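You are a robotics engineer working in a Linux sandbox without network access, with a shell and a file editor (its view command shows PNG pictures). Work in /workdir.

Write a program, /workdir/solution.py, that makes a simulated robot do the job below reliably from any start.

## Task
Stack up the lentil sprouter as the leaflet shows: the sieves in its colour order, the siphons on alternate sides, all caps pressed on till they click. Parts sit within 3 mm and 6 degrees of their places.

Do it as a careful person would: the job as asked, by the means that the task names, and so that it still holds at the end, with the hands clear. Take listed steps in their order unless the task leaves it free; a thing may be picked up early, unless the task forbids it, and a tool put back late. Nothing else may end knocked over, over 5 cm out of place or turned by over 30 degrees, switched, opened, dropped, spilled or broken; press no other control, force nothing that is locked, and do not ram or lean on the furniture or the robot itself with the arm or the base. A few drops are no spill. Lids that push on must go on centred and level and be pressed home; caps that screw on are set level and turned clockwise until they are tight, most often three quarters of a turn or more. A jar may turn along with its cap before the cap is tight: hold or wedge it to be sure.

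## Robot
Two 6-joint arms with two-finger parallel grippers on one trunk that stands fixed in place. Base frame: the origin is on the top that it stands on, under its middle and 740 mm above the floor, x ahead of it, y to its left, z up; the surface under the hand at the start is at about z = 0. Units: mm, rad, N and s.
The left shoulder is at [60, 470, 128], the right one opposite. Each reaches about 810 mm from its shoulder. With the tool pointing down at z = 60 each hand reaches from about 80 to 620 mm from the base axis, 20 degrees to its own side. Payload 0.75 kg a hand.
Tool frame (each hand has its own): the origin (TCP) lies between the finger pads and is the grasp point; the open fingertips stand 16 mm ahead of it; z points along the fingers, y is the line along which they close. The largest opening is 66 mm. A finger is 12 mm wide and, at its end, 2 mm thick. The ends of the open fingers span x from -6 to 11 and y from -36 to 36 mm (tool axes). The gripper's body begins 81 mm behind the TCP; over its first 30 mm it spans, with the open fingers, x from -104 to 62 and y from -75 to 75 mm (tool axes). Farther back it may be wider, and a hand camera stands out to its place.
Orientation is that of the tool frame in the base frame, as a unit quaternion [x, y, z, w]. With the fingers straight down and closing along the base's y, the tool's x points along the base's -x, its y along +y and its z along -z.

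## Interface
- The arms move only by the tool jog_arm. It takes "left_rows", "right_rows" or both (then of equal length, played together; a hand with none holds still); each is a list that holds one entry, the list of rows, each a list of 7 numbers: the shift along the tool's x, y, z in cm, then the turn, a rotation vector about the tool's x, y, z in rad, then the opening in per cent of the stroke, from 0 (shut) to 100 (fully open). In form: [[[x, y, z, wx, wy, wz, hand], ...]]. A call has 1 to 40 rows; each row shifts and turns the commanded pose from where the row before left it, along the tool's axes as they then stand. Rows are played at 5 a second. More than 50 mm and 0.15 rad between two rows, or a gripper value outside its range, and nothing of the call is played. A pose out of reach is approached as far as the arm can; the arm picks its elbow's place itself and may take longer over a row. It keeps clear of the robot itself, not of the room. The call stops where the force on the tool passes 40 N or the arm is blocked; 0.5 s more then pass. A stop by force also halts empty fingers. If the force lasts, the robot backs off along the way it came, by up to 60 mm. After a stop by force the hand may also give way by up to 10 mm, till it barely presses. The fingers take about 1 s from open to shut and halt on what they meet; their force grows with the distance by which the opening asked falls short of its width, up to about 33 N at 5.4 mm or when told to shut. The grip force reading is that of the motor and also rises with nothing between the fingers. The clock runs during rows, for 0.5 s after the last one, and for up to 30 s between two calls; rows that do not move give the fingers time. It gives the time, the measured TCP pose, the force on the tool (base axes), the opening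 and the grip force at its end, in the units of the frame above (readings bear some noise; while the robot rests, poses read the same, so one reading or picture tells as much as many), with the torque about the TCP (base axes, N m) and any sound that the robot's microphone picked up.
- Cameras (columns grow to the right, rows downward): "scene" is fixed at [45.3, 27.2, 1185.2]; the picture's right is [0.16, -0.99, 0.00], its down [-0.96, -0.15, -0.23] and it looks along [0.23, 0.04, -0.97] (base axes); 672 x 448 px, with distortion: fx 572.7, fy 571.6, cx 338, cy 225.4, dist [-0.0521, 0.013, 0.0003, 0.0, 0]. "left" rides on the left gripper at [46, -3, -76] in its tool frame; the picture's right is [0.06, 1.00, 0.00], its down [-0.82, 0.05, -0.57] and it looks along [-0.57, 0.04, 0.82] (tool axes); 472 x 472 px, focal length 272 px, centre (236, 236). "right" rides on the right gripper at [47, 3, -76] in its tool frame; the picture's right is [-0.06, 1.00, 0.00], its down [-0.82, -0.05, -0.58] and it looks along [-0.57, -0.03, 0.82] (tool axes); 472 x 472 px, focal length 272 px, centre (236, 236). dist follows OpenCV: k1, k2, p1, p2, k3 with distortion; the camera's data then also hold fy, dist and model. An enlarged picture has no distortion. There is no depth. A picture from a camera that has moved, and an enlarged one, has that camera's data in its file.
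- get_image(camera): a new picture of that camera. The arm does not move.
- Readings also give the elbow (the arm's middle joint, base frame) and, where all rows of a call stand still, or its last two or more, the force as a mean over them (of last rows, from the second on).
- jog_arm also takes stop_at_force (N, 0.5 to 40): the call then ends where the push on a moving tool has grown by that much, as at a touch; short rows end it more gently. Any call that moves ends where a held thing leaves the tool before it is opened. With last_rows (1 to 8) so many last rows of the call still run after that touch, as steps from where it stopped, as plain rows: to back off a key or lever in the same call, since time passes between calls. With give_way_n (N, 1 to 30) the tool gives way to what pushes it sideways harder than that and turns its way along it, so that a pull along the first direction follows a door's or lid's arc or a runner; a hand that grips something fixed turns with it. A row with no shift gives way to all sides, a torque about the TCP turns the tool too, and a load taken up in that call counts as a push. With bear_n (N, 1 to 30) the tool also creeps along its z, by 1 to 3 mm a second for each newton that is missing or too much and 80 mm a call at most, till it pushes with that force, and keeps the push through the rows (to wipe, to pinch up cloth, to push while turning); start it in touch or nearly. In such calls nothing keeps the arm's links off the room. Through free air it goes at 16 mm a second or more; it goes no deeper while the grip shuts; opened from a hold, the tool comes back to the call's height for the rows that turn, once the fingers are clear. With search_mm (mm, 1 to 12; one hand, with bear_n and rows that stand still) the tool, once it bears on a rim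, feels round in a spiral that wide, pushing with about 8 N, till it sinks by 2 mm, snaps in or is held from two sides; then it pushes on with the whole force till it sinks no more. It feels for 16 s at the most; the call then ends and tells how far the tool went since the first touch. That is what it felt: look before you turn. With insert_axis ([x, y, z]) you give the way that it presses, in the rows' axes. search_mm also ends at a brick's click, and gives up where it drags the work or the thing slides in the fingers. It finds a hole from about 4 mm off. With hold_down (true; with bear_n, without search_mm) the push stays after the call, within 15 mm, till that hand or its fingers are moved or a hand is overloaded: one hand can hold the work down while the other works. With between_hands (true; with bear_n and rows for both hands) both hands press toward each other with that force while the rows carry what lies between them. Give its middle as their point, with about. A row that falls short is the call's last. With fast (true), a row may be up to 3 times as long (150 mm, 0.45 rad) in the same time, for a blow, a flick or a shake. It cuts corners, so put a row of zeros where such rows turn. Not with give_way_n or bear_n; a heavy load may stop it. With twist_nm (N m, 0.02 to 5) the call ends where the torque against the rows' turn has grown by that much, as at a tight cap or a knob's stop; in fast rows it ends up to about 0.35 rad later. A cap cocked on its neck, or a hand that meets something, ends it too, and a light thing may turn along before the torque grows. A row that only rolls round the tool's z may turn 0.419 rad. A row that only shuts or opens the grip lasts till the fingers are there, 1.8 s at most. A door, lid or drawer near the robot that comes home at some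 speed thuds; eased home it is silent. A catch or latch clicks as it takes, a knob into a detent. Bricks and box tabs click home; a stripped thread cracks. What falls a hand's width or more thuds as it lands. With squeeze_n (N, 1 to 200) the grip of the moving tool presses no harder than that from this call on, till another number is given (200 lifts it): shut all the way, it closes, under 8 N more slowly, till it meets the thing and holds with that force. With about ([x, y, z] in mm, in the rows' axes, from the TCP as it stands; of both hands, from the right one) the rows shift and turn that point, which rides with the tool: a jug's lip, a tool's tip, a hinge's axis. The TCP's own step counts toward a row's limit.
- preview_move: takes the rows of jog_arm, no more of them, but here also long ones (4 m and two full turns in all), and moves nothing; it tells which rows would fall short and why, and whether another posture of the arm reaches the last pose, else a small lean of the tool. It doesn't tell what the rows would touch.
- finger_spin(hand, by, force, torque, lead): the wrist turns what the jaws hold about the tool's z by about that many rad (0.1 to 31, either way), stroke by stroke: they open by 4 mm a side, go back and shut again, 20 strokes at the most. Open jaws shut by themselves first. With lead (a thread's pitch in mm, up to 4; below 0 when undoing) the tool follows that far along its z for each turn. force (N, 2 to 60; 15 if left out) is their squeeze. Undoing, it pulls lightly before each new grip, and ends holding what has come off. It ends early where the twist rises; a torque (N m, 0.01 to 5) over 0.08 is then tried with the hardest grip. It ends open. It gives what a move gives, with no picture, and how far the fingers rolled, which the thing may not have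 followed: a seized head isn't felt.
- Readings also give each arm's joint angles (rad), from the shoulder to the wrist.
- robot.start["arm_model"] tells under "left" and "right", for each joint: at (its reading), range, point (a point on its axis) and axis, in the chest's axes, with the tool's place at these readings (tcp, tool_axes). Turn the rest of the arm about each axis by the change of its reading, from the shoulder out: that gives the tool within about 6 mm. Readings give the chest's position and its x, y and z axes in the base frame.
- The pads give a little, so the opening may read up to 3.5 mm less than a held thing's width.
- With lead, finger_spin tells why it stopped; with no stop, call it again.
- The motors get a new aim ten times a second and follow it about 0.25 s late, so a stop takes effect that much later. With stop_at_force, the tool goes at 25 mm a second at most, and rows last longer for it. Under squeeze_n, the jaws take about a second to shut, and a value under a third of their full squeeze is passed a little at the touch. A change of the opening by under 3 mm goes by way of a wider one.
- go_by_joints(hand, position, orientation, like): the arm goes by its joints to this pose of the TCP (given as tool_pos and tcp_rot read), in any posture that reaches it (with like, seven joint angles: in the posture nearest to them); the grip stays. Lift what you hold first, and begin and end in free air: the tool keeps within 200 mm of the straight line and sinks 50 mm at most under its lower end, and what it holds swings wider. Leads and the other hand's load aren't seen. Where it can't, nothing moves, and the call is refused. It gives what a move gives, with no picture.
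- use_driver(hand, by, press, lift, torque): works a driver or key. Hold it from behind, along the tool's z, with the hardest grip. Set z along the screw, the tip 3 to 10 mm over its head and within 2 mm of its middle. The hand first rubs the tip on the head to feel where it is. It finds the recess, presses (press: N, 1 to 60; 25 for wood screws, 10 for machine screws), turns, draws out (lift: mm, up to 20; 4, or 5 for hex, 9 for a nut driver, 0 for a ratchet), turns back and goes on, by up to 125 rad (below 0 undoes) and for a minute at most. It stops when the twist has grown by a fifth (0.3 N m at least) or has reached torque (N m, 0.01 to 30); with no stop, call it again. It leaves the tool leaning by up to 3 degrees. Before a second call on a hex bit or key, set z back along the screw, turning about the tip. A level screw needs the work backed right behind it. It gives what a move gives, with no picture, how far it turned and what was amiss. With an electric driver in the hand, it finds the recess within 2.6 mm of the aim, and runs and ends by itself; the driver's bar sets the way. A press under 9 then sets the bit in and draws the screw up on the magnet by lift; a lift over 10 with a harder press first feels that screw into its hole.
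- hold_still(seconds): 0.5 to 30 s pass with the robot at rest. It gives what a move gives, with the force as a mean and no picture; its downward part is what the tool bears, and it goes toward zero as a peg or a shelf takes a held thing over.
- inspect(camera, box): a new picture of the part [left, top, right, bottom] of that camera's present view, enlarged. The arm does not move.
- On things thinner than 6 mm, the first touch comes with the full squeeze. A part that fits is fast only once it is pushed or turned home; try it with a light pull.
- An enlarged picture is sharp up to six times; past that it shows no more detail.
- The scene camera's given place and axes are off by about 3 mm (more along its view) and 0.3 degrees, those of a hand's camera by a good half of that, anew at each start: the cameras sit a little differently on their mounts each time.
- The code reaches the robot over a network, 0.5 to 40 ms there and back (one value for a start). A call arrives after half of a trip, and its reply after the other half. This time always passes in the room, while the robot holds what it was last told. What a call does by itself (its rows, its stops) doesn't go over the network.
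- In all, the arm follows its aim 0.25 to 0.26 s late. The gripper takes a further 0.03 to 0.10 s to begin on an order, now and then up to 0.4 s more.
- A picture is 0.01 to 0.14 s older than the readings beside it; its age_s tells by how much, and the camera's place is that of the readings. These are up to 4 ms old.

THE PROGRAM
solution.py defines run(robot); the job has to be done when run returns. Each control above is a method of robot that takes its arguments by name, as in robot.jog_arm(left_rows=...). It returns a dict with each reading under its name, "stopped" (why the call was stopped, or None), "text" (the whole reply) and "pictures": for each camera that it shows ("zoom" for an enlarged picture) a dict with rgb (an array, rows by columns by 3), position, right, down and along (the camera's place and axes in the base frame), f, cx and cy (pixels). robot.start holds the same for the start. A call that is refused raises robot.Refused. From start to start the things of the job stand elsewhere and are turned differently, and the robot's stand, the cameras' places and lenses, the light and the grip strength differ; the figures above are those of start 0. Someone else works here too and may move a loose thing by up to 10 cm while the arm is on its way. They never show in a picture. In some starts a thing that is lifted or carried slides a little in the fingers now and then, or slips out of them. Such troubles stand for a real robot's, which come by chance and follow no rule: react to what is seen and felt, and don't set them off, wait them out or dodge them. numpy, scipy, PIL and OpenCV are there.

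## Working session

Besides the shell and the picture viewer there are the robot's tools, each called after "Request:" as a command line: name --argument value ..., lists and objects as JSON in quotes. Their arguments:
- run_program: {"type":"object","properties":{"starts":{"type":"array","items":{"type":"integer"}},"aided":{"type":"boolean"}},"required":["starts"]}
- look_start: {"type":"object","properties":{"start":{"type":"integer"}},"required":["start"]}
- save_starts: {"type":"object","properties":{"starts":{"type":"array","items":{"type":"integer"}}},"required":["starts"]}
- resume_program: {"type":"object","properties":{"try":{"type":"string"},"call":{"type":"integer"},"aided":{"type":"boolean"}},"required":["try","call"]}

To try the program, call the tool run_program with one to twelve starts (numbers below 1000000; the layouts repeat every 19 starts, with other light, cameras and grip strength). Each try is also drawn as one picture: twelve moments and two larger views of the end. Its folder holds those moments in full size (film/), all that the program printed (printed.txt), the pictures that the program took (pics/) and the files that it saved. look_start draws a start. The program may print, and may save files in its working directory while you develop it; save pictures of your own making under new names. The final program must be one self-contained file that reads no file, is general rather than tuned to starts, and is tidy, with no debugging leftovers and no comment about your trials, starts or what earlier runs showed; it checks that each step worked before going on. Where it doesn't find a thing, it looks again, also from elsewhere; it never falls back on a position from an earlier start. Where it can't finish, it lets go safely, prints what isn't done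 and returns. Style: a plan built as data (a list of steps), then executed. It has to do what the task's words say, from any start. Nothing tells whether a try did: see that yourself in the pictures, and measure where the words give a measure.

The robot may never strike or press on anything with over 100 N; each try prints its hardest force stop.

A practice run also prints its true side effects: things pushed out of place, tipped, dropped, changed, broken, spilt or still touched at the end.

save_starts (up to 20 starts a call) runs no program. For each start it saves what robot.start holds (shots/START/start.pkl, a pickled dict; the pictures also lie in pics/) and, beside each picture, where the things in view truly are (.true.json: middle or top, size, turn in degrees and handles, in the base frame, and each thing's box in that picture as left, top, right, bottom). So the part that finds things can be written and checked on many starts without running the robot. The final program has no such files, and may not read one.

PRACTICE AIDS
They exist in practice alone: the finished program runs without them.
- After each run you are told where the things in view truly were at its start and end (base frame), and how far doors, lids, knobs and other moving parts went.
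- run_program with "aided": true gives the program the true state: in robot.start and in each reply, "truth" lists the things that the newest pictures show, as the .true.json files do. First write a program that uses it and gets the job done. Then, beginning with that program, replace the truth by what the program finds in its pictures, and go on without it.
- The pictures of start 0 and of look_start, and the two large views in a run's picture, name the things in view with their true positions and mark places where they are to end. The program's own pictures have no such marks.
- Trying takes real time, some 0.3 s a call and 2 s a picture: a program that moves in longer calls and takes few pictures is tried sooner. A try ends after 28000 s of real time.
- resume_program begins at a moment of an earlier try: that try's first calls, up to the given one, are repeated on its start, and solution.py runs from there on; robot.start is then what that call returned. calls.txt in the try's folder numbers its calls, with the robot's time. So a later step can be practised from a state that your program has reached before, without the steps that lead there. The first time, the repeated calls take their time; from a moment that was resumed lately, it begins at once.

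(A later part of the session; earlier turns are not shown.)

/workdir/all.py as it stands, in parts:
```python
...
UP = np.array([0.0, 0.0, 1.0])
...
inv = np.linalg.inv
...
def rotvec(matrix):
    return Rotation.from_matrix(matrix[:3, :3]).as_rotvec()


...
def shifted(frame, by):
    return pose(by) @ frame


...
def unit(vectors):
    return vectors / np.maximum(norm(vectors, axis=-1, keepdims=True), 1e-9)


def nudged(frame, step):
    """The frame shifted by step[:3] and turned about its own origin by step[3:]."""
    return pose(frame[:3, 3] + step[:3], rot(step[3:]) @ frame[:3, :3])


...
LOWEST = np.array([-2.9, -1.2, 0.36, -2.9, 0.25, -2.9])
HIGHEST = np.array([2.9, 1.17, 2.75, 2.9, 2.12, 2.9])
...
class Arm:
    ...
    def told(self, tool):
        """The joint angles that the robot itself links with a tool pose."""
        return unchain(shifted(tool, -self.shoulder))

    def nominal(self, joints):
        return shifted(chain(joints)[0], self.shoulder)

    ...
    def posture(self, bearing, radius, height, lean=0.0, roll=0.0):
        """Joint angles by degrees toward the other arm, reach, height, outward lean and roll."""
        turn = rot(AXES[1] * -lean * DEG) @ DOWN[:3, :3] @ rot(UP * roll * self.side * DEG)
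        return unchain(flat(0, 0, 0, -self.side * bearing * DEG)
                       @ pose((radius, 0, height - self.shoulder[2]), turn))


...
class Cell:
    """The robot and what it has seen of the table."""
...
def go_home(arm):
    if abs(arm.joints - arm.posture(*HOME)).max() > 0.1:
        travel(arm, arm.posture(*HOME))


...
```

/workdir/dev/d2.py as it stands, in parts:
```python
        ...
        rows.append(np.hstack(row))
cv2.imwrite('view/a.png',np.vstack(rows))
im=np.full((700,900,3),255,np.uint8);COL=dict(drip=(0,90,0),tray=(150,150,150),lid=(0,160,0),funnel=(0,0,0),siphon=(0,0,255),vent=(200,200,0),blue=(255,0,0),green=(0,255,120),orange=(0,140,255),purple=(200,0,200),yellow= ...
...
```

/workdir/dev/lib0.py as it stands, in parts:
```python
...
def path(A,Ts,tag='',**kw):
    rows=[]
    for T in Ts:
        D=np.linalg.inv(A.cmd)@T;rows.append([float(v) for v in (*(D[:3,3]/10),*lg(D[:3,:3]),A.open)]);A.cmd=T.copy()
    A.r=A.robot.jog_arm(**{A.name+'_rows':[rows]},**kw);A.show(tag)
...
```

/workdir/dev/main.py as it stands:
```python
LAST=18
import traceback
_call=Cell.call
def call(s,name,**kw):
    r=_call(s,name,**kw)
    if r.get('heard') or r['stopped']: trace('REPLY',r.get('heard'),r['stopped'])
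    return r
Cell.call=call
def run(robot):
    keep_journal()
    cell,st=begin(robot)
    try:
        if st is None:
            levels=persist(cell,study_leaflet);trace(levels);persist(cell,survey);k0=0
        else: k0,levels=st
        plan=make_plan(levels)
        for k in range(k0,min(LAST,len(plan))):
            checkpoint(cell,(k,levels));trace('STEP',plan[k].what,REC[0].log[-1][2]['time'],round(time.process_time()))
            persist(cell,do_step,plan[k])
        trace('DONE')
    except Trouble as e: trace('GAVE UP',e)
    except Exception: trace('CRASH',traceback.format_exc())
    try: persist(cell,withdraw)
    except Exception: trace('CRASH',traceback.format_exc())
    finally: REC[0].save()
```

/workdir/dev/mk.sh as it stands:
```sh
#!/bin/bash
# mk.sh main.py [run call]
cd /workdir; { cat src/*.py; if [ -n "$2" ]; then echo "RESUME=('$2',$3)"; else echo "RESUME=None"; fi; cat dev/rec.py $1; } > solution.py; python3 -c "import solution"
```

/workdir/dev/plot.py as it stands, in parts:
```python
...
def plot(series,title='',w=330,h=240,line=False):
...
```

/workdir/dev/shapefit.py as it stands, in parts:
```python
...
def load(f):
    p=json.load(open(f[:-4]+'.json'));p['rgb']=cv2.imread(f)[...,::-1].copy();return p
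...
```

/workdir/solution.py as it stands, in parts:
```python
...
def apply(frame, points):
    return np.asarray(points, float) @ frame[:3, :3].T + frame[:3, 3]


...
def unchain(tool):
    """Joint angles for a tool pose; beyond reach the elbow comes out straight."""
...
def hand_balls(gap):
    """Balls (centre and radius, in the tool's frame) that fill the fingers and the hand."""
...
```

```bash
cd /workdir && cat src/h_skills.py
```

```text
# ---------------------------------------------------------------- finding things

# Postures, in the terms of Arm.posture.
HOME = (0, 260, 300)
FIRST_LOOKS = ((40, 400, 250, 0, 0), (55, 500, 280, 20, 0), (60, 380, 200, 0, 90), (20, 430, 230, 10, -70))
READING = [(bearing, 330, 380, 33) for bearing in (25, 45, 5)]
SEARCH = [(bearing, radius, 270, (radius - 380) / 7)
          for radius, bearings in ((260, (10, 75)), (330, (85, 45, 0)), (410, (0, 40, 75)),
                                   (490, (68, 35, 0)), (560, (5, 30, 60)))
          for bearing in bearings]
PUSHED = spread((7, 7, 0), (0, 0, 6 * DEG))     # how far a resting thing may have been nudged
SLIP = 1.5, 4 * DEG, 4.0                        # how far a held one may slide, swivel and sink


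def travel(arm, joints):
    arm.get_in_step()
    arm.follow(way_to(arm, joints))


def go_home(arm):
    if abs(arm.joints - arm.posture(*HOME)).max() > 0.1:
        travel(arm, arm.posture(*HOME))


def look_from(arm, joints):
    arm.opening = STROKE
    travel(arm, joints)
    return arm.cell.view_from(arm)


def hand_views(stations):
    """A picture from each (arm, posture) that is free to be taken up."""
    for arm, posture in stations:
        joints = arm.posture(*posture)
        if not arm.load and Obstacles(arm).room(arm.balls(joints, STROKE)).min() > 30:
            go_home(arm.other)
            yield look_from(arm, joints)


def views_round(cell, place):
    """Pictures of the whole table, beginning with those that show place."""
    def distance(station):
        arm, posture = station
        return norm(apply(arm.tool_at(arm.posture(*posture)), UP * posture[2])[:2] - place[:2])

    stations = sorted(itertools.product(cell.arms, SEARCH), key=distance)
    yield from hand_views(stations[:3])
    for arm in cell.arms:
        go_home(arm)
    yield from cell.tiles()
    yield from hand_views(stations[3:])


def survey(cell):
    """Finds all the parts; seeing them from several places also calibrates the arms."""
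    cell.discover(list(cell.tiles()))
    for view in hand_views(itertools.product(cell.arms, FIRST_LOOKS)):
        cell.take_stock(view)
    views = hand_views(itertools.product(cell.arms[::-1], SEARCH))
    while cell.missing() and (view := next(views, None)):
        cell.take_stock(view)
    pan = find(cell, PAN)[0]
    if np.sin(yaw_of(pan.frame)) > 0:
        pan.local = pan.local @ flat(0, 0, 0, np.pi)
    pan.merit = 1.0
    cell.stack.append(pan)


def find(cell, shape):
    """The loose parts of that shape, after a search if one of them is unaccounted for."""
    views = views_round(cell, [np.mean(TABLE, axis=1), *cell.lost_at(shape)][-1])
    while shape in cell.missing() and (view := next(views, None)):
        cell.take_stock(view)
    things = [thing for thing in cell.loose() if thing.shape is shape]
    if not things:
        cell.lost.clear()
        raise Trouble(f"no {shape.name} is to be seen")
    return things


def find_stack(cell):
    """Finds the stack by its topmost carrier after it has been moved."""
    stack, base = cell.stack, cell.carriers()[-1]
    cell.things, cell.stack = [thing for thing in cell.things if thing not in stack], []
    try:
        for view in views_round(cell, base.place):
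            guesses = [guess for guess in likely_places(view, base.shape, 3, base.place[2])
                       if norm(guess[:3, 3] - base.place) < 160]
            for _, seen in cell.sightings(view, base.shape, guesses):
                frame = view.camera @ seen
                turn = wrap(yaw_of(frame) - yaw_of(base.frame), np.pi)
                move = flat(*frame[:2, 3], 0, turn) @ flat(*-base.place[:2])
                for thing in stack:
                    thing.local = move @ thing.local
                cell.belief.loosen(stack, PUSHED)
                base.merit = cell.measure(view, base).support
                return
        raise Trouble("the stack is not to be seen")
    finally:
        cell.things, cell.stack = cell.things + stack, stack


def study_leaflet(cell):
    """From the bottom up, each sieve's colour and whether its siphon is on the right."""
    def views():
        yield cell.zoom(np.array([TABLE[0][1] - 100, 100, 130]), 0.7)
        for leaflet in cell.all_of(LEAFLET):
            yield cell.zoom(leaflet.place, 1.0)
        yield from hand_views(itertools.product(cell.arms, READING))

    for arm in cell.arms:
        go_home(arm)
    levels = [None] * len(SIEVES)
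    for view in views():
        if not cell.all_of(LEAFLET):
            cell.discover_leaflet(view)
        for leaflet in cell.all_of(LEAFLET):
            found = cell.sight(view, leaflet)
            if found.support > 0.5:
                levels = [read_panel(view, found.pose, level) or old for level, old in enumerate(levels)]
        if all(levels):
            colours, sides = zip(*levels)
            if len(set(colours)) == len(SIEVES) and np.diff(sides).all():
                return levels
    raise Trouble("the leaflet could not be read")


# ---------------------------------------------------------------- handling things

def settle(arm, tool, within, tries=4):
    """Steers the pads to within (sideways, upright) millimetres of a pose."""
    for left in reversed(range(tries)):
        arm.move(tool, pace=8)
        miss = apply(tool, PAD) - apply(arm.frame, PAD)
        trace("settle", miss)
        if norm(miss[:2]) < within[0] and abs(miss[2]) < within[1]:
            break
        if left == 2 and norm(miss) > 3.5:
            arm.lose_step()
            arm.get_in_step()


def play_between_pads(thing, shift, turn, drop=0.0):
    """The doubt of a held thing's pose if it can slide, sink and swivel between the pads."""
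    doubt, down = spread((shift, 0.3, shift), (DEG, turn, DEG)), thing.hand.frame[2, :3]
    doubt[:3, :3] += np.outer(down, down) * drop ** 2
    if thing.shape in SIEVES.values():
        doubt[3:, 3:] += np.outer(thing.local[:3, 2], thing.local[:3, 2]) * (turn + DEG) ** 2
    spin = lever(thing.local[:3, 3] - PAD)
    return spin @ doubt @ spin.T


def attach(arm, thing, grasp):
    """The shut pads have centred the thing and squared it up."""
    thing.pass_to(arm)
    closing, axis = np.array([0.0, 1.0, 0.0]), thing.local[:3, 2]
    across = (thing.local @ grasp.tool)[:3, 1] if thing.shape.ways == 1 else closing - axis * axis[1]
    point = apply(thing.local @ grasp.tool, PAD)
    thing.local = pose(point * (1, 0, 1), rot(np.cross(across, closing))) @ shifted(thing.local, -point)
    arm.cell.belief.fade(thing.slot, 0, play_between_pads(thing, 0.8, 1.2 * DEG))
    arm.load, arm.grasp = thing, grasp


def close_on(arm, thing, grasp, away):
    """Comes up to a thing from the direction away, looking as it goes, and grips it."""
    cell, name = arm.cell, thing.shape.name

    def before(distance):
        return shifted(thing.frame @ grasp.tool, away * distance)

    def check(enough):
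        expected, view = thing.frame, cell.view_from(arm)
        found = check_hold(thing.hand, view) if thing.hand else cell.track(view, [thing], PUSHED)
        show("take")
        if found.support < enough:
            if not thing.hand:
                cell.forget(thing)
            raise Trouble(f"the {name} is not where it was seen")
        if norm(apply(inv(expected) @ thing.frame, thing.shape.skin) - thing.shape.skin, axis=1).max() > 20:
            raise Trouble(f"the {name} lies otherwise than it seemed to")

    arm.opening = min(grasp.width + 2 * TAKING, STROKE)
    travel(arm, arm.joints_for(before(LIFT)))
    check(0.62)
    arm.opening = min(grasp.width + TAKING, STROKE)
    arm.move(before(26))
    check(0.5)
    settle(arm, before(0), (1.5, 2))
    arm.grip(0)
    trace("gap", arm.gap)
    if not max(grasp.width - 3.5, 1) < arm.gap < grasp.width + 1.5:
        arm.grip(min(arm.gap + TAKING, STROKE))
        raise Trouble(f"the fingers did not close on the {name}")
    attach(arm, thing, grasp)


def take(thing, route):
    go_home(route.arm.other)
    close_on(route.arm, thing, route.grasp, UP)
    route.arm.move(shifted(route.arm.frame, UP * LIFT), pace=16)
    check_grip(route.arm)


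def check_grip(arm):
    if arm.load and arm.gap < 0.4 * arm.grasp.width:
        thing, arm.load = arm.load, None
        arm.cell.forget(thing)
        raise Trouble(f"the {thing.shape.name} slipped out of the fingers")


def check_hold(arm, view):
    """Makes sure that a thing is still held, and sees whether it has slid."""
    check_grip(arm)
    return arm.cell.track(view, [arm.load], play_between_pads(arm.load, *SLIP))


def look_at_load(arm):
    """Checks the hold with the hand's own camera, which sees too little of a tray for that."""
    check_grip(arm)
    if arm.load.shape is not TRAY:
        check_hold(arm, arm.cell.view_from(arm))
        show("own")


def line_up(arm, target, away):
    """The tool pose at which the held thing, turned as suits the arm best, is at target."""
    thing, obstacles = arm.load, Obstacles(arm, leeway=0.7)
    options = [thing.local @ turn for turn in thing.shape.turns]
    costs = [obstacles.cost(target @ inv(local), arm.gap + LETTING_GO, away) for local in options]
    if min(costs) == np.inf:
        raise Trouble(f"the {thing.shape.name} cannot be brought to its place as it is held")
    thing.local = options[np.argmin(costs)]
    return target @ inv(thing.local)


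def let_go(arm, away):
    """Opens the fingers, widely where there is room, and draws them back."""
    thing, obstacles = arm.load, Obstacles(arm, [arm.load])
    if thing.hand is arm:
        thing.pass_to(None)
    arm.load = None
    openings = np.minimum(arm.gap + LETTING_GO + np.arange(1, 14, 3), STROKE)
    arm.grip(max((gap for gap in openings if obstacles.room(arm.balls(arm.joints, gap)).min() > 3),
                 default=openings[0]))
    arm.move(shifted(arm.frame, away))


def hand_over(meeting, route):
    """The other arm brings its load to the pose meeting, where the route's arm takes it."""
    giver = route.arm.other
    away = np.array([0.0, giver.side, 0.0])
    travel(giver, giver.joints_for(line_up(giver, meeting, away * LIFT)))
    look_at_load(giver)
    close_on(route.arm, giver.load, route.grasp, -away)
    let_go(giver, away * LIFT)
    check_grip(route.arm)


def set_down(arm, target):
    thing = arm.load
    travel(arm, arm.joints_for(shifted(line_up(arm, target, UP * LIFT), UP * LIFT)))
    look_at_load(arm)
    arm.move(shifted(target @ inv(thing.local), UP * 12))
    settle(arm, shifted(target @ inv(thing.local), -UP), (6, 1.5), tries=2)
    let_go(arm, UP * LIFT)
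    thing.local = flat(*thing.place[:2], 0, yaw_of(thing.frame))
    arm.cell.belief.fade(thing.slot, 0, ON_TABLE / 4)


def put_aside(arm):
    """Sets whatever an arm holds down on a free part of the table, the way up that it stands."""
    thing = arm.load
    for thing.local, target in itertools.product((thing.local, inv(arm.grasp.tool)),
                                                 free_poses(arm.cell, thing)):
        if thing.local[2, 2] > 0:
            giving, taking = hand_over_routes(arm, thing, {arm.grasp.family: (0, arm.grasp)}, target, LIFT)
            if taking.arm:
                hand_over(giving.target, taking)
                return set_down(taking.arm, target)
        elif any(Obstacles(arm).cost(target @ inv(thing.local @ turn), arm.gap + TAKING, UP * LIFT)
                 < np.inf for turn in thing.shape.turns):
            return set_down(arm, target)
    raise Trouble(f"there is no place to set the {thing.shape.name} down")


def choose(cell, step):
    """Of like parts the one that will be hardest to bring once the stack is tall."""
    things = find(cell, step.shape)
    highest = max(things, key=lambda thing: thing.place[2])
    if len(things) == 1 or highest.place[2] > RIM / 2:
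        return highest
    base = cell.carriers()[-1].frame
    to_come = [(TRAY, shifted(base, UP * (RIM - FOOT) * level)) for level in range(1, len(things))]
    last = to_come[-1][1] @ flat(0, 0, 0, np.pi * len(to_come))

    def regret(thing):
        now = direct_route(cell, thing, thing.frame, base @ step.seat, step.rise).cost
        later = direct_route(cell, thing, thing.frame, last @ step.seat, step.rise, to_come).cost
        return min(later, 30) - min(now, 12) - norm(thing.place[:2] - base[:2, 3]) / 200

    return max(things, key=regret)


def fetch(cell, step):
    """Gets the step's part into a hand that can fit it; returns that arm."""
    thing, target = choose(cell, step), cell.carriers()[-1].frame @ step.seat
    if target[2, 2] < 0 < thing.frame[2, 2]:
        route, taking = min((hand_over_routes(arm, thing, Obstacles(arm, [thing]).best_grasps(
            thing.frame, grasps(thing.shape), UP * LIFT, TAKING), target, step.rise) for arm in cell.arms),
            key=lambda pair: pair[0].cost + pair[1].cost)
        trace("hand over", route.cost, taking.cost, route.arm and (route.arm.name, route.grasp.family, taking.grasp.family, route.target[:3, 3]))
        if route.arm:
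            take(thing, route)
            hand_over(route.target, taking)
            return taking.arm
    else:
        route = direct_route(cell, thing, thing.frame, target, step.rise)
        trace("route", thing.shape.name, thing.place, route.cost, route.arm and (route.arm.name, route.grasp.family))
        if route.cost > AWKWARD and (relay := relay_route(cell, thing, target, step.rise)).cost < route.cost:
            trace("relay", relay.cost, relay.arm.name, relay.target[:3, 3])
            take(thing, relay)
            set_down(relay.arm, relay.target)
            route = direct_route(cell, thing, thing.frame, target, step.rise)
        if route.arm:
            take(thing, route)
            return route.arm
    if cell.leeway > 0.5:
        cell.forget(thing)
    cell.allow_less_room()
    raise Trouble(f"no arm can bring the {thing.shape.name} to its place")
```

```bash
cd /workdir && ls runs | tail -3; cat runs/029*/printed.txt; grep -n "FIXTURES" -A8 src/b_shape.py; sed -n 1,101p src/a_geom.py
```

```text
028_start98
028_start99
029_start87
{'text': "left hand would fall short: row 1 (row 1: the arm would meet the robot's body; short by 96.0 mm and 0.244 rad; no clear posture reaches the last pose from here)"} ['stopped', 'text', 'left hand would fall short', 'truth', 'pictures']
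every row is in reach
left hand would fall short: row 1 (row 1: the arm would meet the robot's body; short by 49.0 mm and 0.157 rad; another posture of the arm reaches the last pose) [[ -0.48   0.84  -0.24 149.9 ]
 [  0.76   0.54   0.36 381.97]
 [  0.43  -0.01  -0.9   25.63]
 [  0.     0.     0.     1.  ]]
[-0.86 -0.24  2.53 -0.06  1.26 -0.12]
181:FIXTURES = [(Shape("fixture", "white", [solid]), flat(*place)) for solid, place in (
182-    (post(110, 0, 90), (0, 0)), (post(70, 0, 900), (-5, 0)),
183-    *itertools.product((post(200, 0, 8), post(135, 0, 85)), ((60, 470), (60, -470))))]
184-
185-
"""Stacks up the lentil sprouter as its leaflet shows.

run() reads the leaflet, turns it into a list of steps and carries them out one by one. The arms
are soft and their readings are off, so one hand fits each part while the other hand's camera
watches. Outlines fitted to the pictures feed one Kalman filter over the arms, cameras and parts.
"""

import itertools
import re
from dataclasses import dataclass
from functools import cache

import cv2
import numpy as np
from scipy.linalg import block_diag
from scipy.sparse.csgraph import dijkstra
from scipy.spatial.transform import Rotation

# ---------------------------------------------------------------- poses (mm, rad)

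UP = np.array([0.0, 0.0, 1.0])
DEG = np.pi / 180
norm = np.linalg.norm
inv = np.linalg.inv


def rot(vector):
    return cv2.Rodrigues(np.asarray(vector, float))[0]


def rotvec(matrix):
    return Rotation.from_matrix(matrix[:3, :3]).as_rotvec()


def pose(place=(0, 0, 0), turn=None):
    result = np.eye(4)
    result[:3, 3] = place
    if turn is not None:
        result[:3, :3] = turn
    return result


def flat(x, y, z=0.0, yaw=0.0):
    return pose((x, y, z), rot(UP * yaw))


def shifted(frame, by):
    return pose(by) @ frame


def apply(frame, points):
    return np.asarray(points, float) @ frame[:3, :3].T + frame[:3, 3]


def yaw_of(frame):
    return np.arctan2(frame[1, 0], frame[0, 0])


def tilt_of(frame):
    return np.arccos(np.clip(frame[2, 2], -1, 1))


def wrap(angle, period=2 * np.pi):
    return (angle + period / 2) % period - period / 2


def unit(vectors):
    return vectors / np.maximum(norm(vectors, axis=-1, keepdims=True), 1e-9)


def nudged(frame, step):
    """The frame shifted by step[:3] and turned about its own origin by step[3:]."""
    return pose(frame[:3, 3] + step[:3], rot(step[3:]) @ frame[:3, :3])


def offset(frame, origin):
    """The step that nudges origin onto frame."""
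    return np.r_[frame[:3, 3] - origin[:3, 3], rotvec(frame[:3, :3] @ origin[:3, :3].T)]


def skew(v):
    return np.array([[0, -v[2], v[1]], [v[2], 0, -v[0]], [-v[1], v[0], 0.0]])


def lever(arm):
    """Carries a small step of a rigid body to a point that lies arm further on."""
    result = np.eye(6)
    result[:3, 3:] = -skew(arm)
    return result


def spread(shift, turn):
    """A covariance of small steps from standard deviations, each one number or three."""
    return np.diag(np.r_[np.ones(3) * shift, np.ones(3) * turn] ** 2)


def twice(turn):
    """Turns both halves of a small step into other axes."""
    return np.kron(np.eye(2), turn[:3, :3])
```

```bash
cd /workdir && cat src/b_shape.py; cat dev/rec.py | head -80
```

```text
# ---------------------------------------------------------------- shapes of the parts

class Solid:
    """A convex profile of (radius, height) points swept round a rectangle or a point."""

    def __init__(self, profile, core=(0, 0), x=0.0):
        self.profile = np.array(profile, float)
        self.core = np.array(core, float)
        self.centre = np.array([x, 0.0])
        sides = unit(np.roll(self.profile, -1, 0) - self.profile)
        self.normals = np.c_[sides[:, 1], -sides[:, 0]]
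        self.limits = (self.normals * self.profile).sum(1)
        self.rings = [np.vstack(columns) for columns in zip(*[
            self.ring(i) for i, (radius, _) in enumerate(self.profile) if radius > FILLED])]

    def ring(self, index):
        """Points along one edge, their tangents and the normals of the two faces there."""
        radius, height = self.profile[index]
        places, outward = [], []
        for quarter, signs in enumerate(QUARTERS):
            out = np.array([np.cos(quarter * np.pi / 2), np.sin(quarter * np.pi / 2)])
            reach = self.core[1 - quarter % 2] + min(radius, 0)
            for along in spaced(-reach, reach, 2.5):
                places.append(out * (self.core + radius) + along * np.array([-out[1], out[0]]))
                outward.append(out)
            for angle in spaced(0, np.pi / 2, 1.5 / max(radius, 0.1)) + quarter * np.pi / 2:
                outward.append(np.array([np.cos(angle), np.sin(angle)]))
                places.append(self.core * signs + radius * outward[-1])
        outward, ones = np.array(outward), np.ones(len(places))
        faces = [np.c_[outward * n[0], ones * n[1]] for n in self.normals[[index - 1, index]]]
        return (np.c_[places + self.centre, ones * height],
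                np.c_[-outward[:, 1], outward[:, 0], 0 * ones], *faces)

    def outline(self, eye):
        """Points, tangents and outward normals of the contour as seen from eye."""
        points, tangents, before, after = self.rings
        rays = eye - points
        turning = (rays * before).sum(1) * (rays * after).sum(1) < 0
        pieces = [(points[turning], tangents[turning], (before + after)[turning])]
        for low, high, normal in zip(self.profile, np.roll(self.profile, -1, 0), self.normals):
            if abs(normal[0]) < 0.3 or min(low[0], high[0]) <= 0 or norm(high - low) < 2.5:
                continue
            for signs, side in itertools.product(QUARTERS, (1, -1)):
                corner = self.centre + self.core * signs
                toward = eye[:2] - corner
                cosine = (low[0] - normal[1] * (eye[2] - low[1]) / normal[0]) / norm(toward)
                angle = np.arctan2(toward[1], toward[0]) + side * np.arccos(np.clip(cosine, -1, 1))
                out = np.array([np.cos(angle), np.sin(angle)])
                if abs(cosine) < 1 and (out * signs > 0).all():
                    a, b = (np.r_[corner + out * end[0], end[1]] for end in (low, high))
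                    shares = spaced(0, 1, 1.5 / norm(b - a))[:, None]
                    pieces.append((a + shares * (b - a), unit(b - a) + 0 * shares,
                                   np.r_[out * normal[0], normal[1]] + 0 * shares))
        return [np.vstack(columns) for columns in zip(*pieces)]

    def distance(self, points):
        """About how far points lie outside the solid; below zero inside."""
        dx = np.abs(points[..., 0] - self.centre[0]) - self.core[0]
        dy = np.abs(points[..., 1]) - self.core[1]
        radius = np.hypot(np.maximum(dx, 0), np.maximum(dy, 0)) + np.minimum(np.maximum(dx, dy), 0)
        return np.max([radius * n[0] + points[..., 2] * n[1] - limit
                       for n, limit in zip(self.normals, self.limits)], axis=0)

    def hides(self, points, eye, margin):
        """Which points lie behind the solid, grown by margin, as seen from eye."""
        rays = unit(eye - points)
        rays[np.abs(rays) < 1e-6] = 1e-6
        wide = self.core + self.profile[:, 0].max()
        low = np.r_[self.centre - wide, self.profile[:, 1].min()] - max(margin, 0)
        high = np.r_[self.centre + wide, self.profile[:, 1].max()] + max(margin, 0)
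        a, b = (low - points) / rays, (high - points) / rays
        enter, leave = np.maximum(np.minimum(a, b).max(1), 0), np.maximum(a, b).min(1)
        crossing = np.flatnonzero(leave > enter)
        lengths = np.linspace(enter[crossing], leave[crossing], 32)[..., None]
        hidden = np.zeros(len(points), bool)
        hidden[crossing] = (self.distance(points[crossing] + lengths * rays[crossing]) < margin).any(0)
        return hidden


QUARTERS = np.array([(1, 1), (-1, 1), (-1, -1), (1, -1)])
FILLED = -100.0


def spaced(low, high, step):
    count = int(round((high - low) / step))
    return low + (np.arange(count) + 0.5) * (high - low) / max(count, 1)


def block(length, width, corner, bottom, top, bevel=0.0, wall=None, x=0.0):
    """A box with round corners; with wall, only a frame of that thickness."""
    inner = FILLED if wall is None else corner - wall
    profile = [(inner, bottom), (corner, bottom), (corner, top - bevel)]
    profile += [(corner - bevel, top)] if bevel else []
    profile += [(inner + bevel, top), (inner, top - bevel)] if wall and bevel else [(inner, top)]
    return Solid(profile, (length / 2 - corner, width / 2 - corner), x)


def post(width, bottom, top, bevel=0.0, wall=None, x=0.0):
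    return block(width, width, width / 2, bottom, top, bevel, wall, x)


# Each colour's hue, as log(red / green) and log(blue / green), and the way in which its
# red, green and blue differ from those of the table.
COLOURS = {"white": ((0.08, -0.12), (-0.45, 0.2, 1)), "red": ((1.1, -0.35), (0.6, -1, -0.3)),
           "green": ((-0.25, -0.42), (-1, 1, 0.2)), "blue": ((-0.2, 0.3), (-1, 0, 1)),
           "orange": ((0.55, -0.62), (1, 0.3, -0.3)), "purple": ((0.33, 0.33), (-0.3, -0.5, 1)),
           "yellow": ((0.17, -0.88), (0.3, 1, -0.3))}


def hue_of(rgb):
    logs = np.log(rgb + 10)
    return logs[..., ::2] - logs[..., 1:2]


def colour_of(rgb):
    distances = [norm(hue_of(rgb) - hue, axis=-1) for hue, _ in COLOURS.values()]
    return np.array(list(COLOURS))[np.argmin(distances, axis=0)]


@dataclass(eq=False)
class Shape:
    name: str
    colour: str
    solids: list            # what stands out from the background
    marks: list = ()        # details that show by their shading alone
    milky: list = ()        # what hardly shows but hides what lies behind it
    clear: list = ()        # what neither shows nor hides
    period: float = 0.0     # the turn after which its outline is the same; 0 if round
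    ways: int = 18          # in how many turns about its axis it may be fitted
    level: float = 0.0      # the height of its outline as seen from above
    likeness: float = 0.7   # how well an outline must match to be taken for it

    def __post_init__(self):
        self.opaque = [*self.solids, *self.marks]
        self.screens = [*self.opaque, *self.milky]
        whole = [*self.screens, *self.clear]
        self.hull = np.array([[*s.centre, *s.core, *s.profile.min(0), *s.profile.max(0)] for s in whole])
        self.skin = np.vstack([s.rings[0][::min(7, len(s.rings[0]) // 16)] for s in whole])
        self.girth = (self.hull[:, 3] + self.hull[:, 6]).max()
        self.turns = [flat(0, 0, 0, 2 * np.pi * k / self.ways) for k in range(self.ways)]

    def tint(self, height):
        """How its colour differs from its background: the table or, higher up, the grey stack."""
        (red, blue), tint = COLOURS[self.colour]
        if height > 25 and self.colour in ("orange", "yellow"):
            tint = np.array([red, 0, blue]) - (red + blue) / 3
        return unit(np.array(tint, float))


RIM, FOOT, FLOOR = 40.0, 7.0, 7.2
SIPHON_X, SIPHON_TOP, BED_X = 42.0, 20.2, -17.6
LID_TOP, HANDLE_X, COLLAR_X, COLLAR_TOP, VENT_X, VENT_TOP = 11.6, 4.9, -35.9, 20.4, 40.1, 20.0
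FUNNEL_NECK, FUNNEL_TIP = 31.7, 42.4

PAN = Shape("drip pan", "green",
            [block(123, 88, 2.5, 10.8, RIM, 1.1, 3.9), block(140, 104.7, 12, 9.8, 10.8)],
            [block(140, 104.7, 12, 0, 9.8)], period=np.pi, ways=1, level=8, likeness=0.8)
TRAY = Shape("tray", "white", [block(120.2, 85.2, 8.6, 36.3, RIM, 0.2, 3.04)],
             [block(2.4, 75.4, 1, FLOOR, 14.5, 0.6, x=23.3), post(7.7, FLOOR, SIPHON_TOP, 1, x=SIPHON_X)],
             [block(113, 78, 5, 0, FLOOR)], [block(120, 85, 8, FOOT, RIM, wall=3)],
             period=np.pi, ways=1, level=39)
LID = Shape("lid", "green", [block(120, 84.9, 2, FOOT, LID_TOP, 1.8), block(112.5, 78.3, 4.2, 0, FOOT)],
            [post(21.7, LID_TOP, COLLAR_TOP, 0.8, 4.6, x=COLLAR_X),
             post(7.7, LID_TOP, VENT_TOP, 1, x=VENT_X),
             block(13.3, 35.2, 4, LID_TOP, 29.3, 2.2, x=HANDLE_X)],
            period=np.pi, ways=1, level=8)
FUNNEL = Shape("funnel", "white",
               [Solid([(FILLED, 0), (25, 0), (25, 15.2), (9.8, FUNNEL_NECK), (FILLED, FUNNEL_NECK)])],
               [post(12, FUNNEL_NECK, FUNNEL_TIP, 1)], level=10)
CAP = Shape("siphon cap", "red", [post(15, 0, 18.2, 1.5)], level=9)
VENT = Shape("vent cap", "white", [post(21.4, 0, 14.9, 2)], level=7)
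LEAFLET = Shape("leaflet", "white", [block(420, 297, 1, -2, 0)], clear=[block(420, 297, 1, -40, 0)])
SIEVES = {colour: Shape(colour + " sieve", colour, [block(76, 76, 5.7, 0, 5)],
                        [post(11.8, 5, 18.4, 0.8)], period=np.pi / 2, ways=2, level=3)
          for colour in ("blue", "green", "orange", "purple", "yellow")}
PARTS = {PAN: 1, TRAY: 5, LID: 1, **dict.fromkeys(SIEVES.values(), 1), FUNNEL: 1, VENT: 1, CAP: 5}

TABLE_TOP = Shape("table", "white", [block(900, 1500, 1, -100, 0)]), flat(330, 50)
WALL = Shape("wall", "white", [block(2000, 2000, 1, 0, 2000)])
# The robot's own camera post and the feet of its arms.
FIXTURES = [(Shape("fixture", "white", [solid]), flat(*place)) for solid, place in (
    (post(110, 0, 90), (0, 0)), (post(70, 0, 900), (-5, 0)),
    *itertools.product((post(200, 0, 8), post(135, 0, 85)), ((60, 470), (60, -470))))]



import pickle,time,sys
np.set_printoptions(precision=2,suppress=True,linewidth=200)
class Rec:
    def __init__(s,robot):
        s._r=robot;s.start=robot.start;s.Refused=robot.Refused;s.log=[('start',{},s._strip(robot.start))]
    def _strip(s,r):
        return {**{k:v for k,v in r.items() if k!='pictures'},'pictures':{c:{k:v for k,v in p.items() if k!='rgb'} for c,p in (r.get('pictures') or {}).items()}}
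    def __getattr__(s,n):
        if n.startswith('_'): raise AttributeError(n)
        def f(**kw):
            r=getattr(s._r,n)(**kw);s.log.append((n,kw,s._strip(r)));return r
        return f
    def save(s): pickle.dump(s.log,open('log.pkl','wb'));pickle.dump(JOURNAL,open('journal.pkl','wb'))
import builtins,io,os
SHAPES={s.name:s for s in [*PARTS,LEAFLET]}
REC=[None]
def trace(*a): a[0]=="" or print(f'[{len(REC[0].log)-1+REC[0].first}]' if REC[0] else '',*a,file=TR,flush=True)
TR=open('trace.txt','w') if not os.path.exists('src') else sys.stdout
SEENFITS=[None,{}]
def show(tag):
    view,fits=SEENFITS
    trace(tag,'H' if view.lens.hand else 'S',*['%s %.2f/%.2f'%(t.shape.name[:5],f.support,f.share) for t,f in fits.items()])
    im=cv2.resize(view.rgb[...,::-1].astype(np.uint8),None,fx=2,fy=2,interpolation=cv2.INTER_CUBIC)
    for (t,f),col in zip(fits.items(),[(255,0,255),(255,255,0),(0,255,255)]*9):
        for u in view.pixels(contour(view,t.shape,t.frame)[0]): cv2.circle(im,tuple(np.round(((u+.5)*2-.5)*16).astype(int)),16,col,-1,cv2.LINE_AA,4)
    if REC[0]: cv2.imwrite('v%04d_%s_%s.jpg'%(len(REC[0].log)-1+REC[0].first,view.lens.hand.name[0] if view.lens.hand else 'S',tag),im)
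class Pk(pickle.Pickler):
    def persistent_id(s,o):
        if isinstance(o,Shape): return o.name
        if isinstance(o,Rec): return 'robot'
        if isinstance(o,type) and o.__name__ in globals() and globals()[o.__name__] is o and o.__module__==Rec.__module__: return 'class '+o.__name__
class Un(pickle.Unpickler):
    def persistent_load(s,n): return REC[0] if n=='robot' else globals()[n[6:]] if n.startswith('class ') else SHAPES[n]
def checkpoint(cell,state):
    a=cell.arms[0]
    if REC[0].log[-1][0]!='jog_arm': cell.call('hold_still',seconds=.5)
    Pk(open('ck%d.pkl'%(len(REC[0].log)-1+REC[0].first),'wb')).dump((cell,state));pass
def begin(robot):
    robot=REC[0]=Rec(robot);robot.first=0
    if RESUME:
        robot.first=RESUME[1];return Un(open('/workdir/runs/%s/ck%d.pkl'%RESUME,'rb')).load()
    return Cell(robot),None
def truth_of(thing,base):
    if not REC[0]: return ''
    for n,k,r in REC[0].log[::-1][:3]:
        T=r.get('truth') or []
        def near(b):
            c=apply(b.frame,(0,0,b.shape.skin[:,2].max()/2));L=[t for t in T if b.shape.name in t['name'].replace(' seed','') and norm(c-t['centre'])<22]
            return min(L,key=lambda t:norm(c-t['centre']),default=None),c
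        (a,ca),(b,cb)=near(thing),near(base)
        if a and b: return 'err %s tilt %s'%((ca-cb)-np.subtract(a['centre'],b['centre']),a['tilt'])
    return ''

JOURNAL=[];DEPTH=[0]
def enc(a):
    if isinstance(a,Body): return ('body',a.shape.name,a.frame.copy(),a.hand and a.hand.name)
    if isinstance(a,Arm): return ('arm',a.name)
    if isinstance(a,View): return ('view',a.index)
    if isinstance(a,Cell): return ('cell',)
    if isinstance(a,Belief): return ('belief',)
    if isinstance(a,Grasp): return ('grasp',a.tool,a.width)
    if isinstance(a,Fitting): return ('list',[enc(a.thing),enc(a.base),enc(a.step.seat),enc(a.arm)])
    if isinstance(a,list): return ('list',[enc(x) for x in a])
    if isinstance(a,dict): return ('raw',None)
    return ('raw',a)
def journalled(f,name):
    def g(*a,**k):
        if DEPTH[0]==0 and REC[0]: JOURNAL.append((name,len(REC[0].log)-1,[enc(x) for x in a]))
        DEPTH[0]+=1
        try: r=f(*a,**k)
        finally: DEPTH[0]-=1
        if isinstance(r,View): r.index=len(REC[0].log)-1;SEENFITS[:]=r,{}
        if name=='Cell.review': SEENFITS[1].update(r)
        return r
    return g
def keep_journal():
    for n in 'Cell.call Cell.view_from Cell.zoom Cell.track Cell.review Cell.measure Cell.take_stock Cell.discover Cell.discover_leaflet Cell.forget Belief.loosen Belief.tie Body.pass_to Fitting.misfit'.split():
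        c,m=n.split('.');setattr(globals()[c],m,journalled(getattr(globals()[c],m),n))
    for n in('attach','show'): globals()[n]=journalled(globals()[n],n)
```

```bash
cd /workdir && cat > dev/x4.py <<'E'
def run(robot):
    cell=Cell(robot);go_home(cell.arms[1]);go_home(cell.arms[0])
    rng=np.random.default_rng(1);out=[]
    for arm in cell.arms:
      n=0
      while n<350:
        p=(rng.uniform(-30,110),rng.uniform(100,210),rng.uniform(10,40),rng.uniform(-50,10),rng.uniform(-165,165))
        j=arm.posture(*p)
        T=arm.nominal(j);T=nudged(T,np.r_[0,0,0,rng.normal(0,.2,2),0]);j=arm.told(T)
        up=shifted(T,UP*80);ju=arm.told(up)
        if (j<LOWEST).any() or (j>HIGHEST).any() or (ju<LOWEST).any() or (ju>HIGHEST).any(): continue
        out0=shifted(up,unit((T[:3,3]-arm.shoulder)*(1,1,0))*100)
        tools=[arm.aim,out0,up]+[shifted(T,UP*h) for h in range(75,-1,-5)]
        rows=[]
        for a,b in zip(tools,tools[1:]):
            st=inv(a)@b;rows.append([*map(float,st[:3,3]/10),*map(float,rotvec(st)),60.])
        try: r=robot.preview_move(**{arm.name+'_rows':[rows]})
        except robot.Refused as e: print(e);continue
        out.append((arm.name,tools[1:],r['text']));n+=1
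    pickle.dump(out,open('scan.pkl','wb'))
E
bash dev/mk.sh dev/x4.py
```

```text
(no output)
```

Request:
run_program --starts '[97]' --aided true

```text
start 97: the program ran to its end; ended at 18 s after 704 calls; force stops 0; side effects: none; picture: runs/030_start97/film.png
truly, at the start (base frame, mm): drip pan middle [393.0, -1.0, 20.0], turned -90.0 degrees; sprouting tray middle [123.0, -83.0, 20.0], turned 76.0 degrees; green seed sieve middle [442.0, 249.0, 9.0], turned -83.0 degrees; sprouting tray middle [185.0, -263.0, 20.0], turned -50.0 degrees; orange seed sieve middle [320.0, 172.0, 9.0], turned -95.0 degrees; sprouting tray middle [414.0, -179.0, 20.0], turned -84.0 degrees; blue seed sieve middle [147.0, 240.0, 9.0], turned 1.0 degrees; sprouting tray middle [426.0, -343.0, 20.0], turned -112.0 degrees; yellow seed sieve middle [474.0, 141.0, 9.0], turned -91.0 degrees; sprouting tray middle [578.0, -276.0, 20.0], turned -75.0 degrees; purple seed sieve middle [326.0, 299.0, 9.0], turned -94.0 degrees; sprouter lid middle [522.0, -439.0, 15.0], turned 59.0 degrees; watering funnel middle [229.0, -10.0, 21.0], turned -71.0 degrees; siphon cap middle [310.0, -134.0, 9.0], turned -52.0 degrees; siphon cap middle [331.0, -101.0, 9.0], turned 162.0 degrees; siphon cap middle [261.0, -138.0, 9.0], turned 136.0 degrees
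truly, at the end (base frame, mm): drip pan middle [393.0, -1.0, 20.0], turned -90.0 degrees; sprouting tray middle [123.0, -83.0, 20.0], turned 76.0 degrees; green seed sieve middle [442.0, 249.0, 9.0], turned -83.0 degrees; sprouting tray middle [185.0, -263.0, 20.0], turned -50.0 degrees; orange seed sieve middle [320.0, 172.0, 9.0], turned -95.0 degrees; sprouting tray middle [414.0, -179.0, 20.0], turned -84.0 degrees; sprouting tray middle [426.0, -343.0, 20.0], turned -112.0 degrees; yellow seed sieve middle [474.0, 141.0, 9.0], turned -91.0 degrees; sprouting tray middle [578.0, -276.0, 20.0], turned -75.0 degrees; purple seed sieve middle [326.0, 299.0, 9.0], turned -94.0 degrees; sprouter lid middle [522.0, -439.0, 15.0], turned 59.0 degrees; watering funnel middle [229.0, -10.0, 21.0], turned -71.0 degrees; siphon cap middle [310.0, -134.0, 9.0], turned -52.0 degrees; siphon cap middle [331.0, -101.0, 9.0], turned 162.0 degrees; siphon cap middle [261.0, -138.0, 9.0], turned 136.0 degrees; siphon cap middle [285.0, 436.0, 9.0], turned -141.0 degrees
```

```bash
cd /workdir && cat > dev/scan.py <<'E'
import sys;sys.path.insert(0,'.')
from solution import *
import collections
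S=pickle.load(open('runs/030_start97/scan.pkl','rb'))
print(collections.Counter(re.sub(r'[\d.]+','N',t)[-120:] for _,_,t in S).most_common(12))
for s in S[:12]: print(s[2])
E
python3 dev/scan.py
```

```text
[('every row is in reach', 390), (" (row N: the arm would meet the robot's body; short by N mm and N rad; no clear posture reaches the last pose from here)", 141), ('N: joint N at its end (N is at the shoulder); short by N mm and N rad; another posture of the arm reaches the last pose)', 48), ('d; no clear posture reaches the last pose from here; it does with the tool turned by [-N, N, N] rad about the base axes)', 28), ('; no clear posture reaches the last pose from here; it does with the tool turned by [-N, N, -N] rad about the base axes)', 20), ('N: joint N at its end (N is at the shoulder); short by N mm and N rad; no clear posture reaches the last pose from here)', 17), ('ad; no clear posture reaches the last pose from here; it does with the tool turned by [N, N, N] rad about the base axes)', 15), (" (row N: the arm would meet the robot's body; short by N mm and N rad; another posture of the arm reaches the last pose)", 12), ('d; no clear posture reaches the last pose from here; it does with the tool turned by [N, N, -N] rad about the base axes)', 12), ('; no clear posture reaches the last pose from here; it does with the tool turned by [-N, -N, N] rad about the base axes)', 10), ('; no clear posture reaches the last pose from here; it does with the tool turned by [N, -N, -N] rad about the base axes)', 3), (' no clear posture reaches the last pose from here; it does with the tool turned by [-N, -N, -N] rad about the base axes)', 3)]
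every row is in reach
left hand would fall short: row 18 (row 18: the arm would meet the robot's body; short by 6.0 mm and 0.0 rad; no clear posture reaches the last pose from here; it does with the tool turned by [-0.017, 0.262, -0.035] rad about the base axes)
left hand would fall short: row 5, 6, 7, 8, 9, 10, 11, 12, 13, 14, 15, 16, 17, 18 (row 5: the arm would meet the robot's body; short by 4.0 mm and 0.0 rad; no clear posture reaches the last pose from here; it does with the tool turned by [-0.157, 0.192, 0.087] rad about the base axes)
left hand would fall short: row 1 (row 1: joint 5 at its end (1 is at the shoulder); short by 7.0 mm and 0.052 rad; another posture of the arm reaches the last pose)
left hand would fall short: row 2, 3, 4, 5, 6, 7, 8, 9, 10, 11, 12, 13, 14, 15, 16, 17, 18 (row 2: the arm would meet the robot's body; short by 27.0 mm and 0.0 rad; no clear posture reaches the last pose from here)
every row is in reach
left hand would fall short: row 1, 2, 3, 4, 5, 6, 7, 8, 9, 10, 11, 12, 13, 14, 15, 16, 17, 18 (row 1: joint 6 at its end (1 is at the shoulder); short by 155.0 mm and 1.134 rad; another posture of the arm reaches the last pose)
every row is in reach
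every row is in reach
every row is in reach
every row is in reach
left hand would fall short: row 3, 4, 5, 6, 7, 8, 9, 10, 11, 12, 13, 14, 15, 16, 17, 18 (row 3: the arm would meet the robot's body; short by 3.0 mm and 0.0 rad; no clear posture reaches the last pose from here)
```

```bash
cd /workdir && cat > dev/scan.py <<'E'
import sys;sys.path.insert(0,'.')
from solution import *
import collections
import matplotlib;matplotlib.use('Agg');import matplotlib.pyplot as plt
S=pickle.load(open('runs/030_start97/scan.pkl','rb'))
ok,bad,edge=[],[],[]
for name,tools,t in S:
    sh=np.array([60,470 if name=='left' else -470,128.])
    tools=[shifted(T,-sh) for T in tools]
    if 'every' in t: ok.append(tools[-1])
    elif "robot's body" in t:
        k=int(re.search(r'row (\d+)',t)[1])-1
        if k>=2: edge.append(tools[k]);ok.append(tools[k-1])
        bad.append(tools[-1])
print(len(ok),len(edge),len(bad))
hb=hand_balls(40)
def feat(T):
    P=apply(T,hb[:,:3]);r=np.hypot(P[:,0],P[:,1])-hb[:,3]
    i=r.argmin();return r[i],P[i,2]+128,i,unchain(T)[5]
fig,ax=plt.subplots(1,3,figsize=(18,6))
for L,c in((ok,'g'),(bad,'r'),(edge,'k')):
    F=np.array([feat(T) for T in L]);ax[0].plot(F[:,0],F[:,1],c+'.');ax[1].plot(F[:,3],F[:,0],c+'.');ax[2].plot(F[:,2],F[:,0],c+'.')
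plt.tight_layout();plt.savefig('view/a.png',dpi=80)
E
python3 dev/scan.py
```

```text
Traceback (most recent call last):
  File "/workdir/dev/scan.py", line 4, in <module>
    import matplotlib;matplotlib.use('Agg');import matplotlib.pyplot as plt
    ^^^^^^^^^^^^^^^^^
ModuleNotFoundError: No module named 'matplotlib'
```

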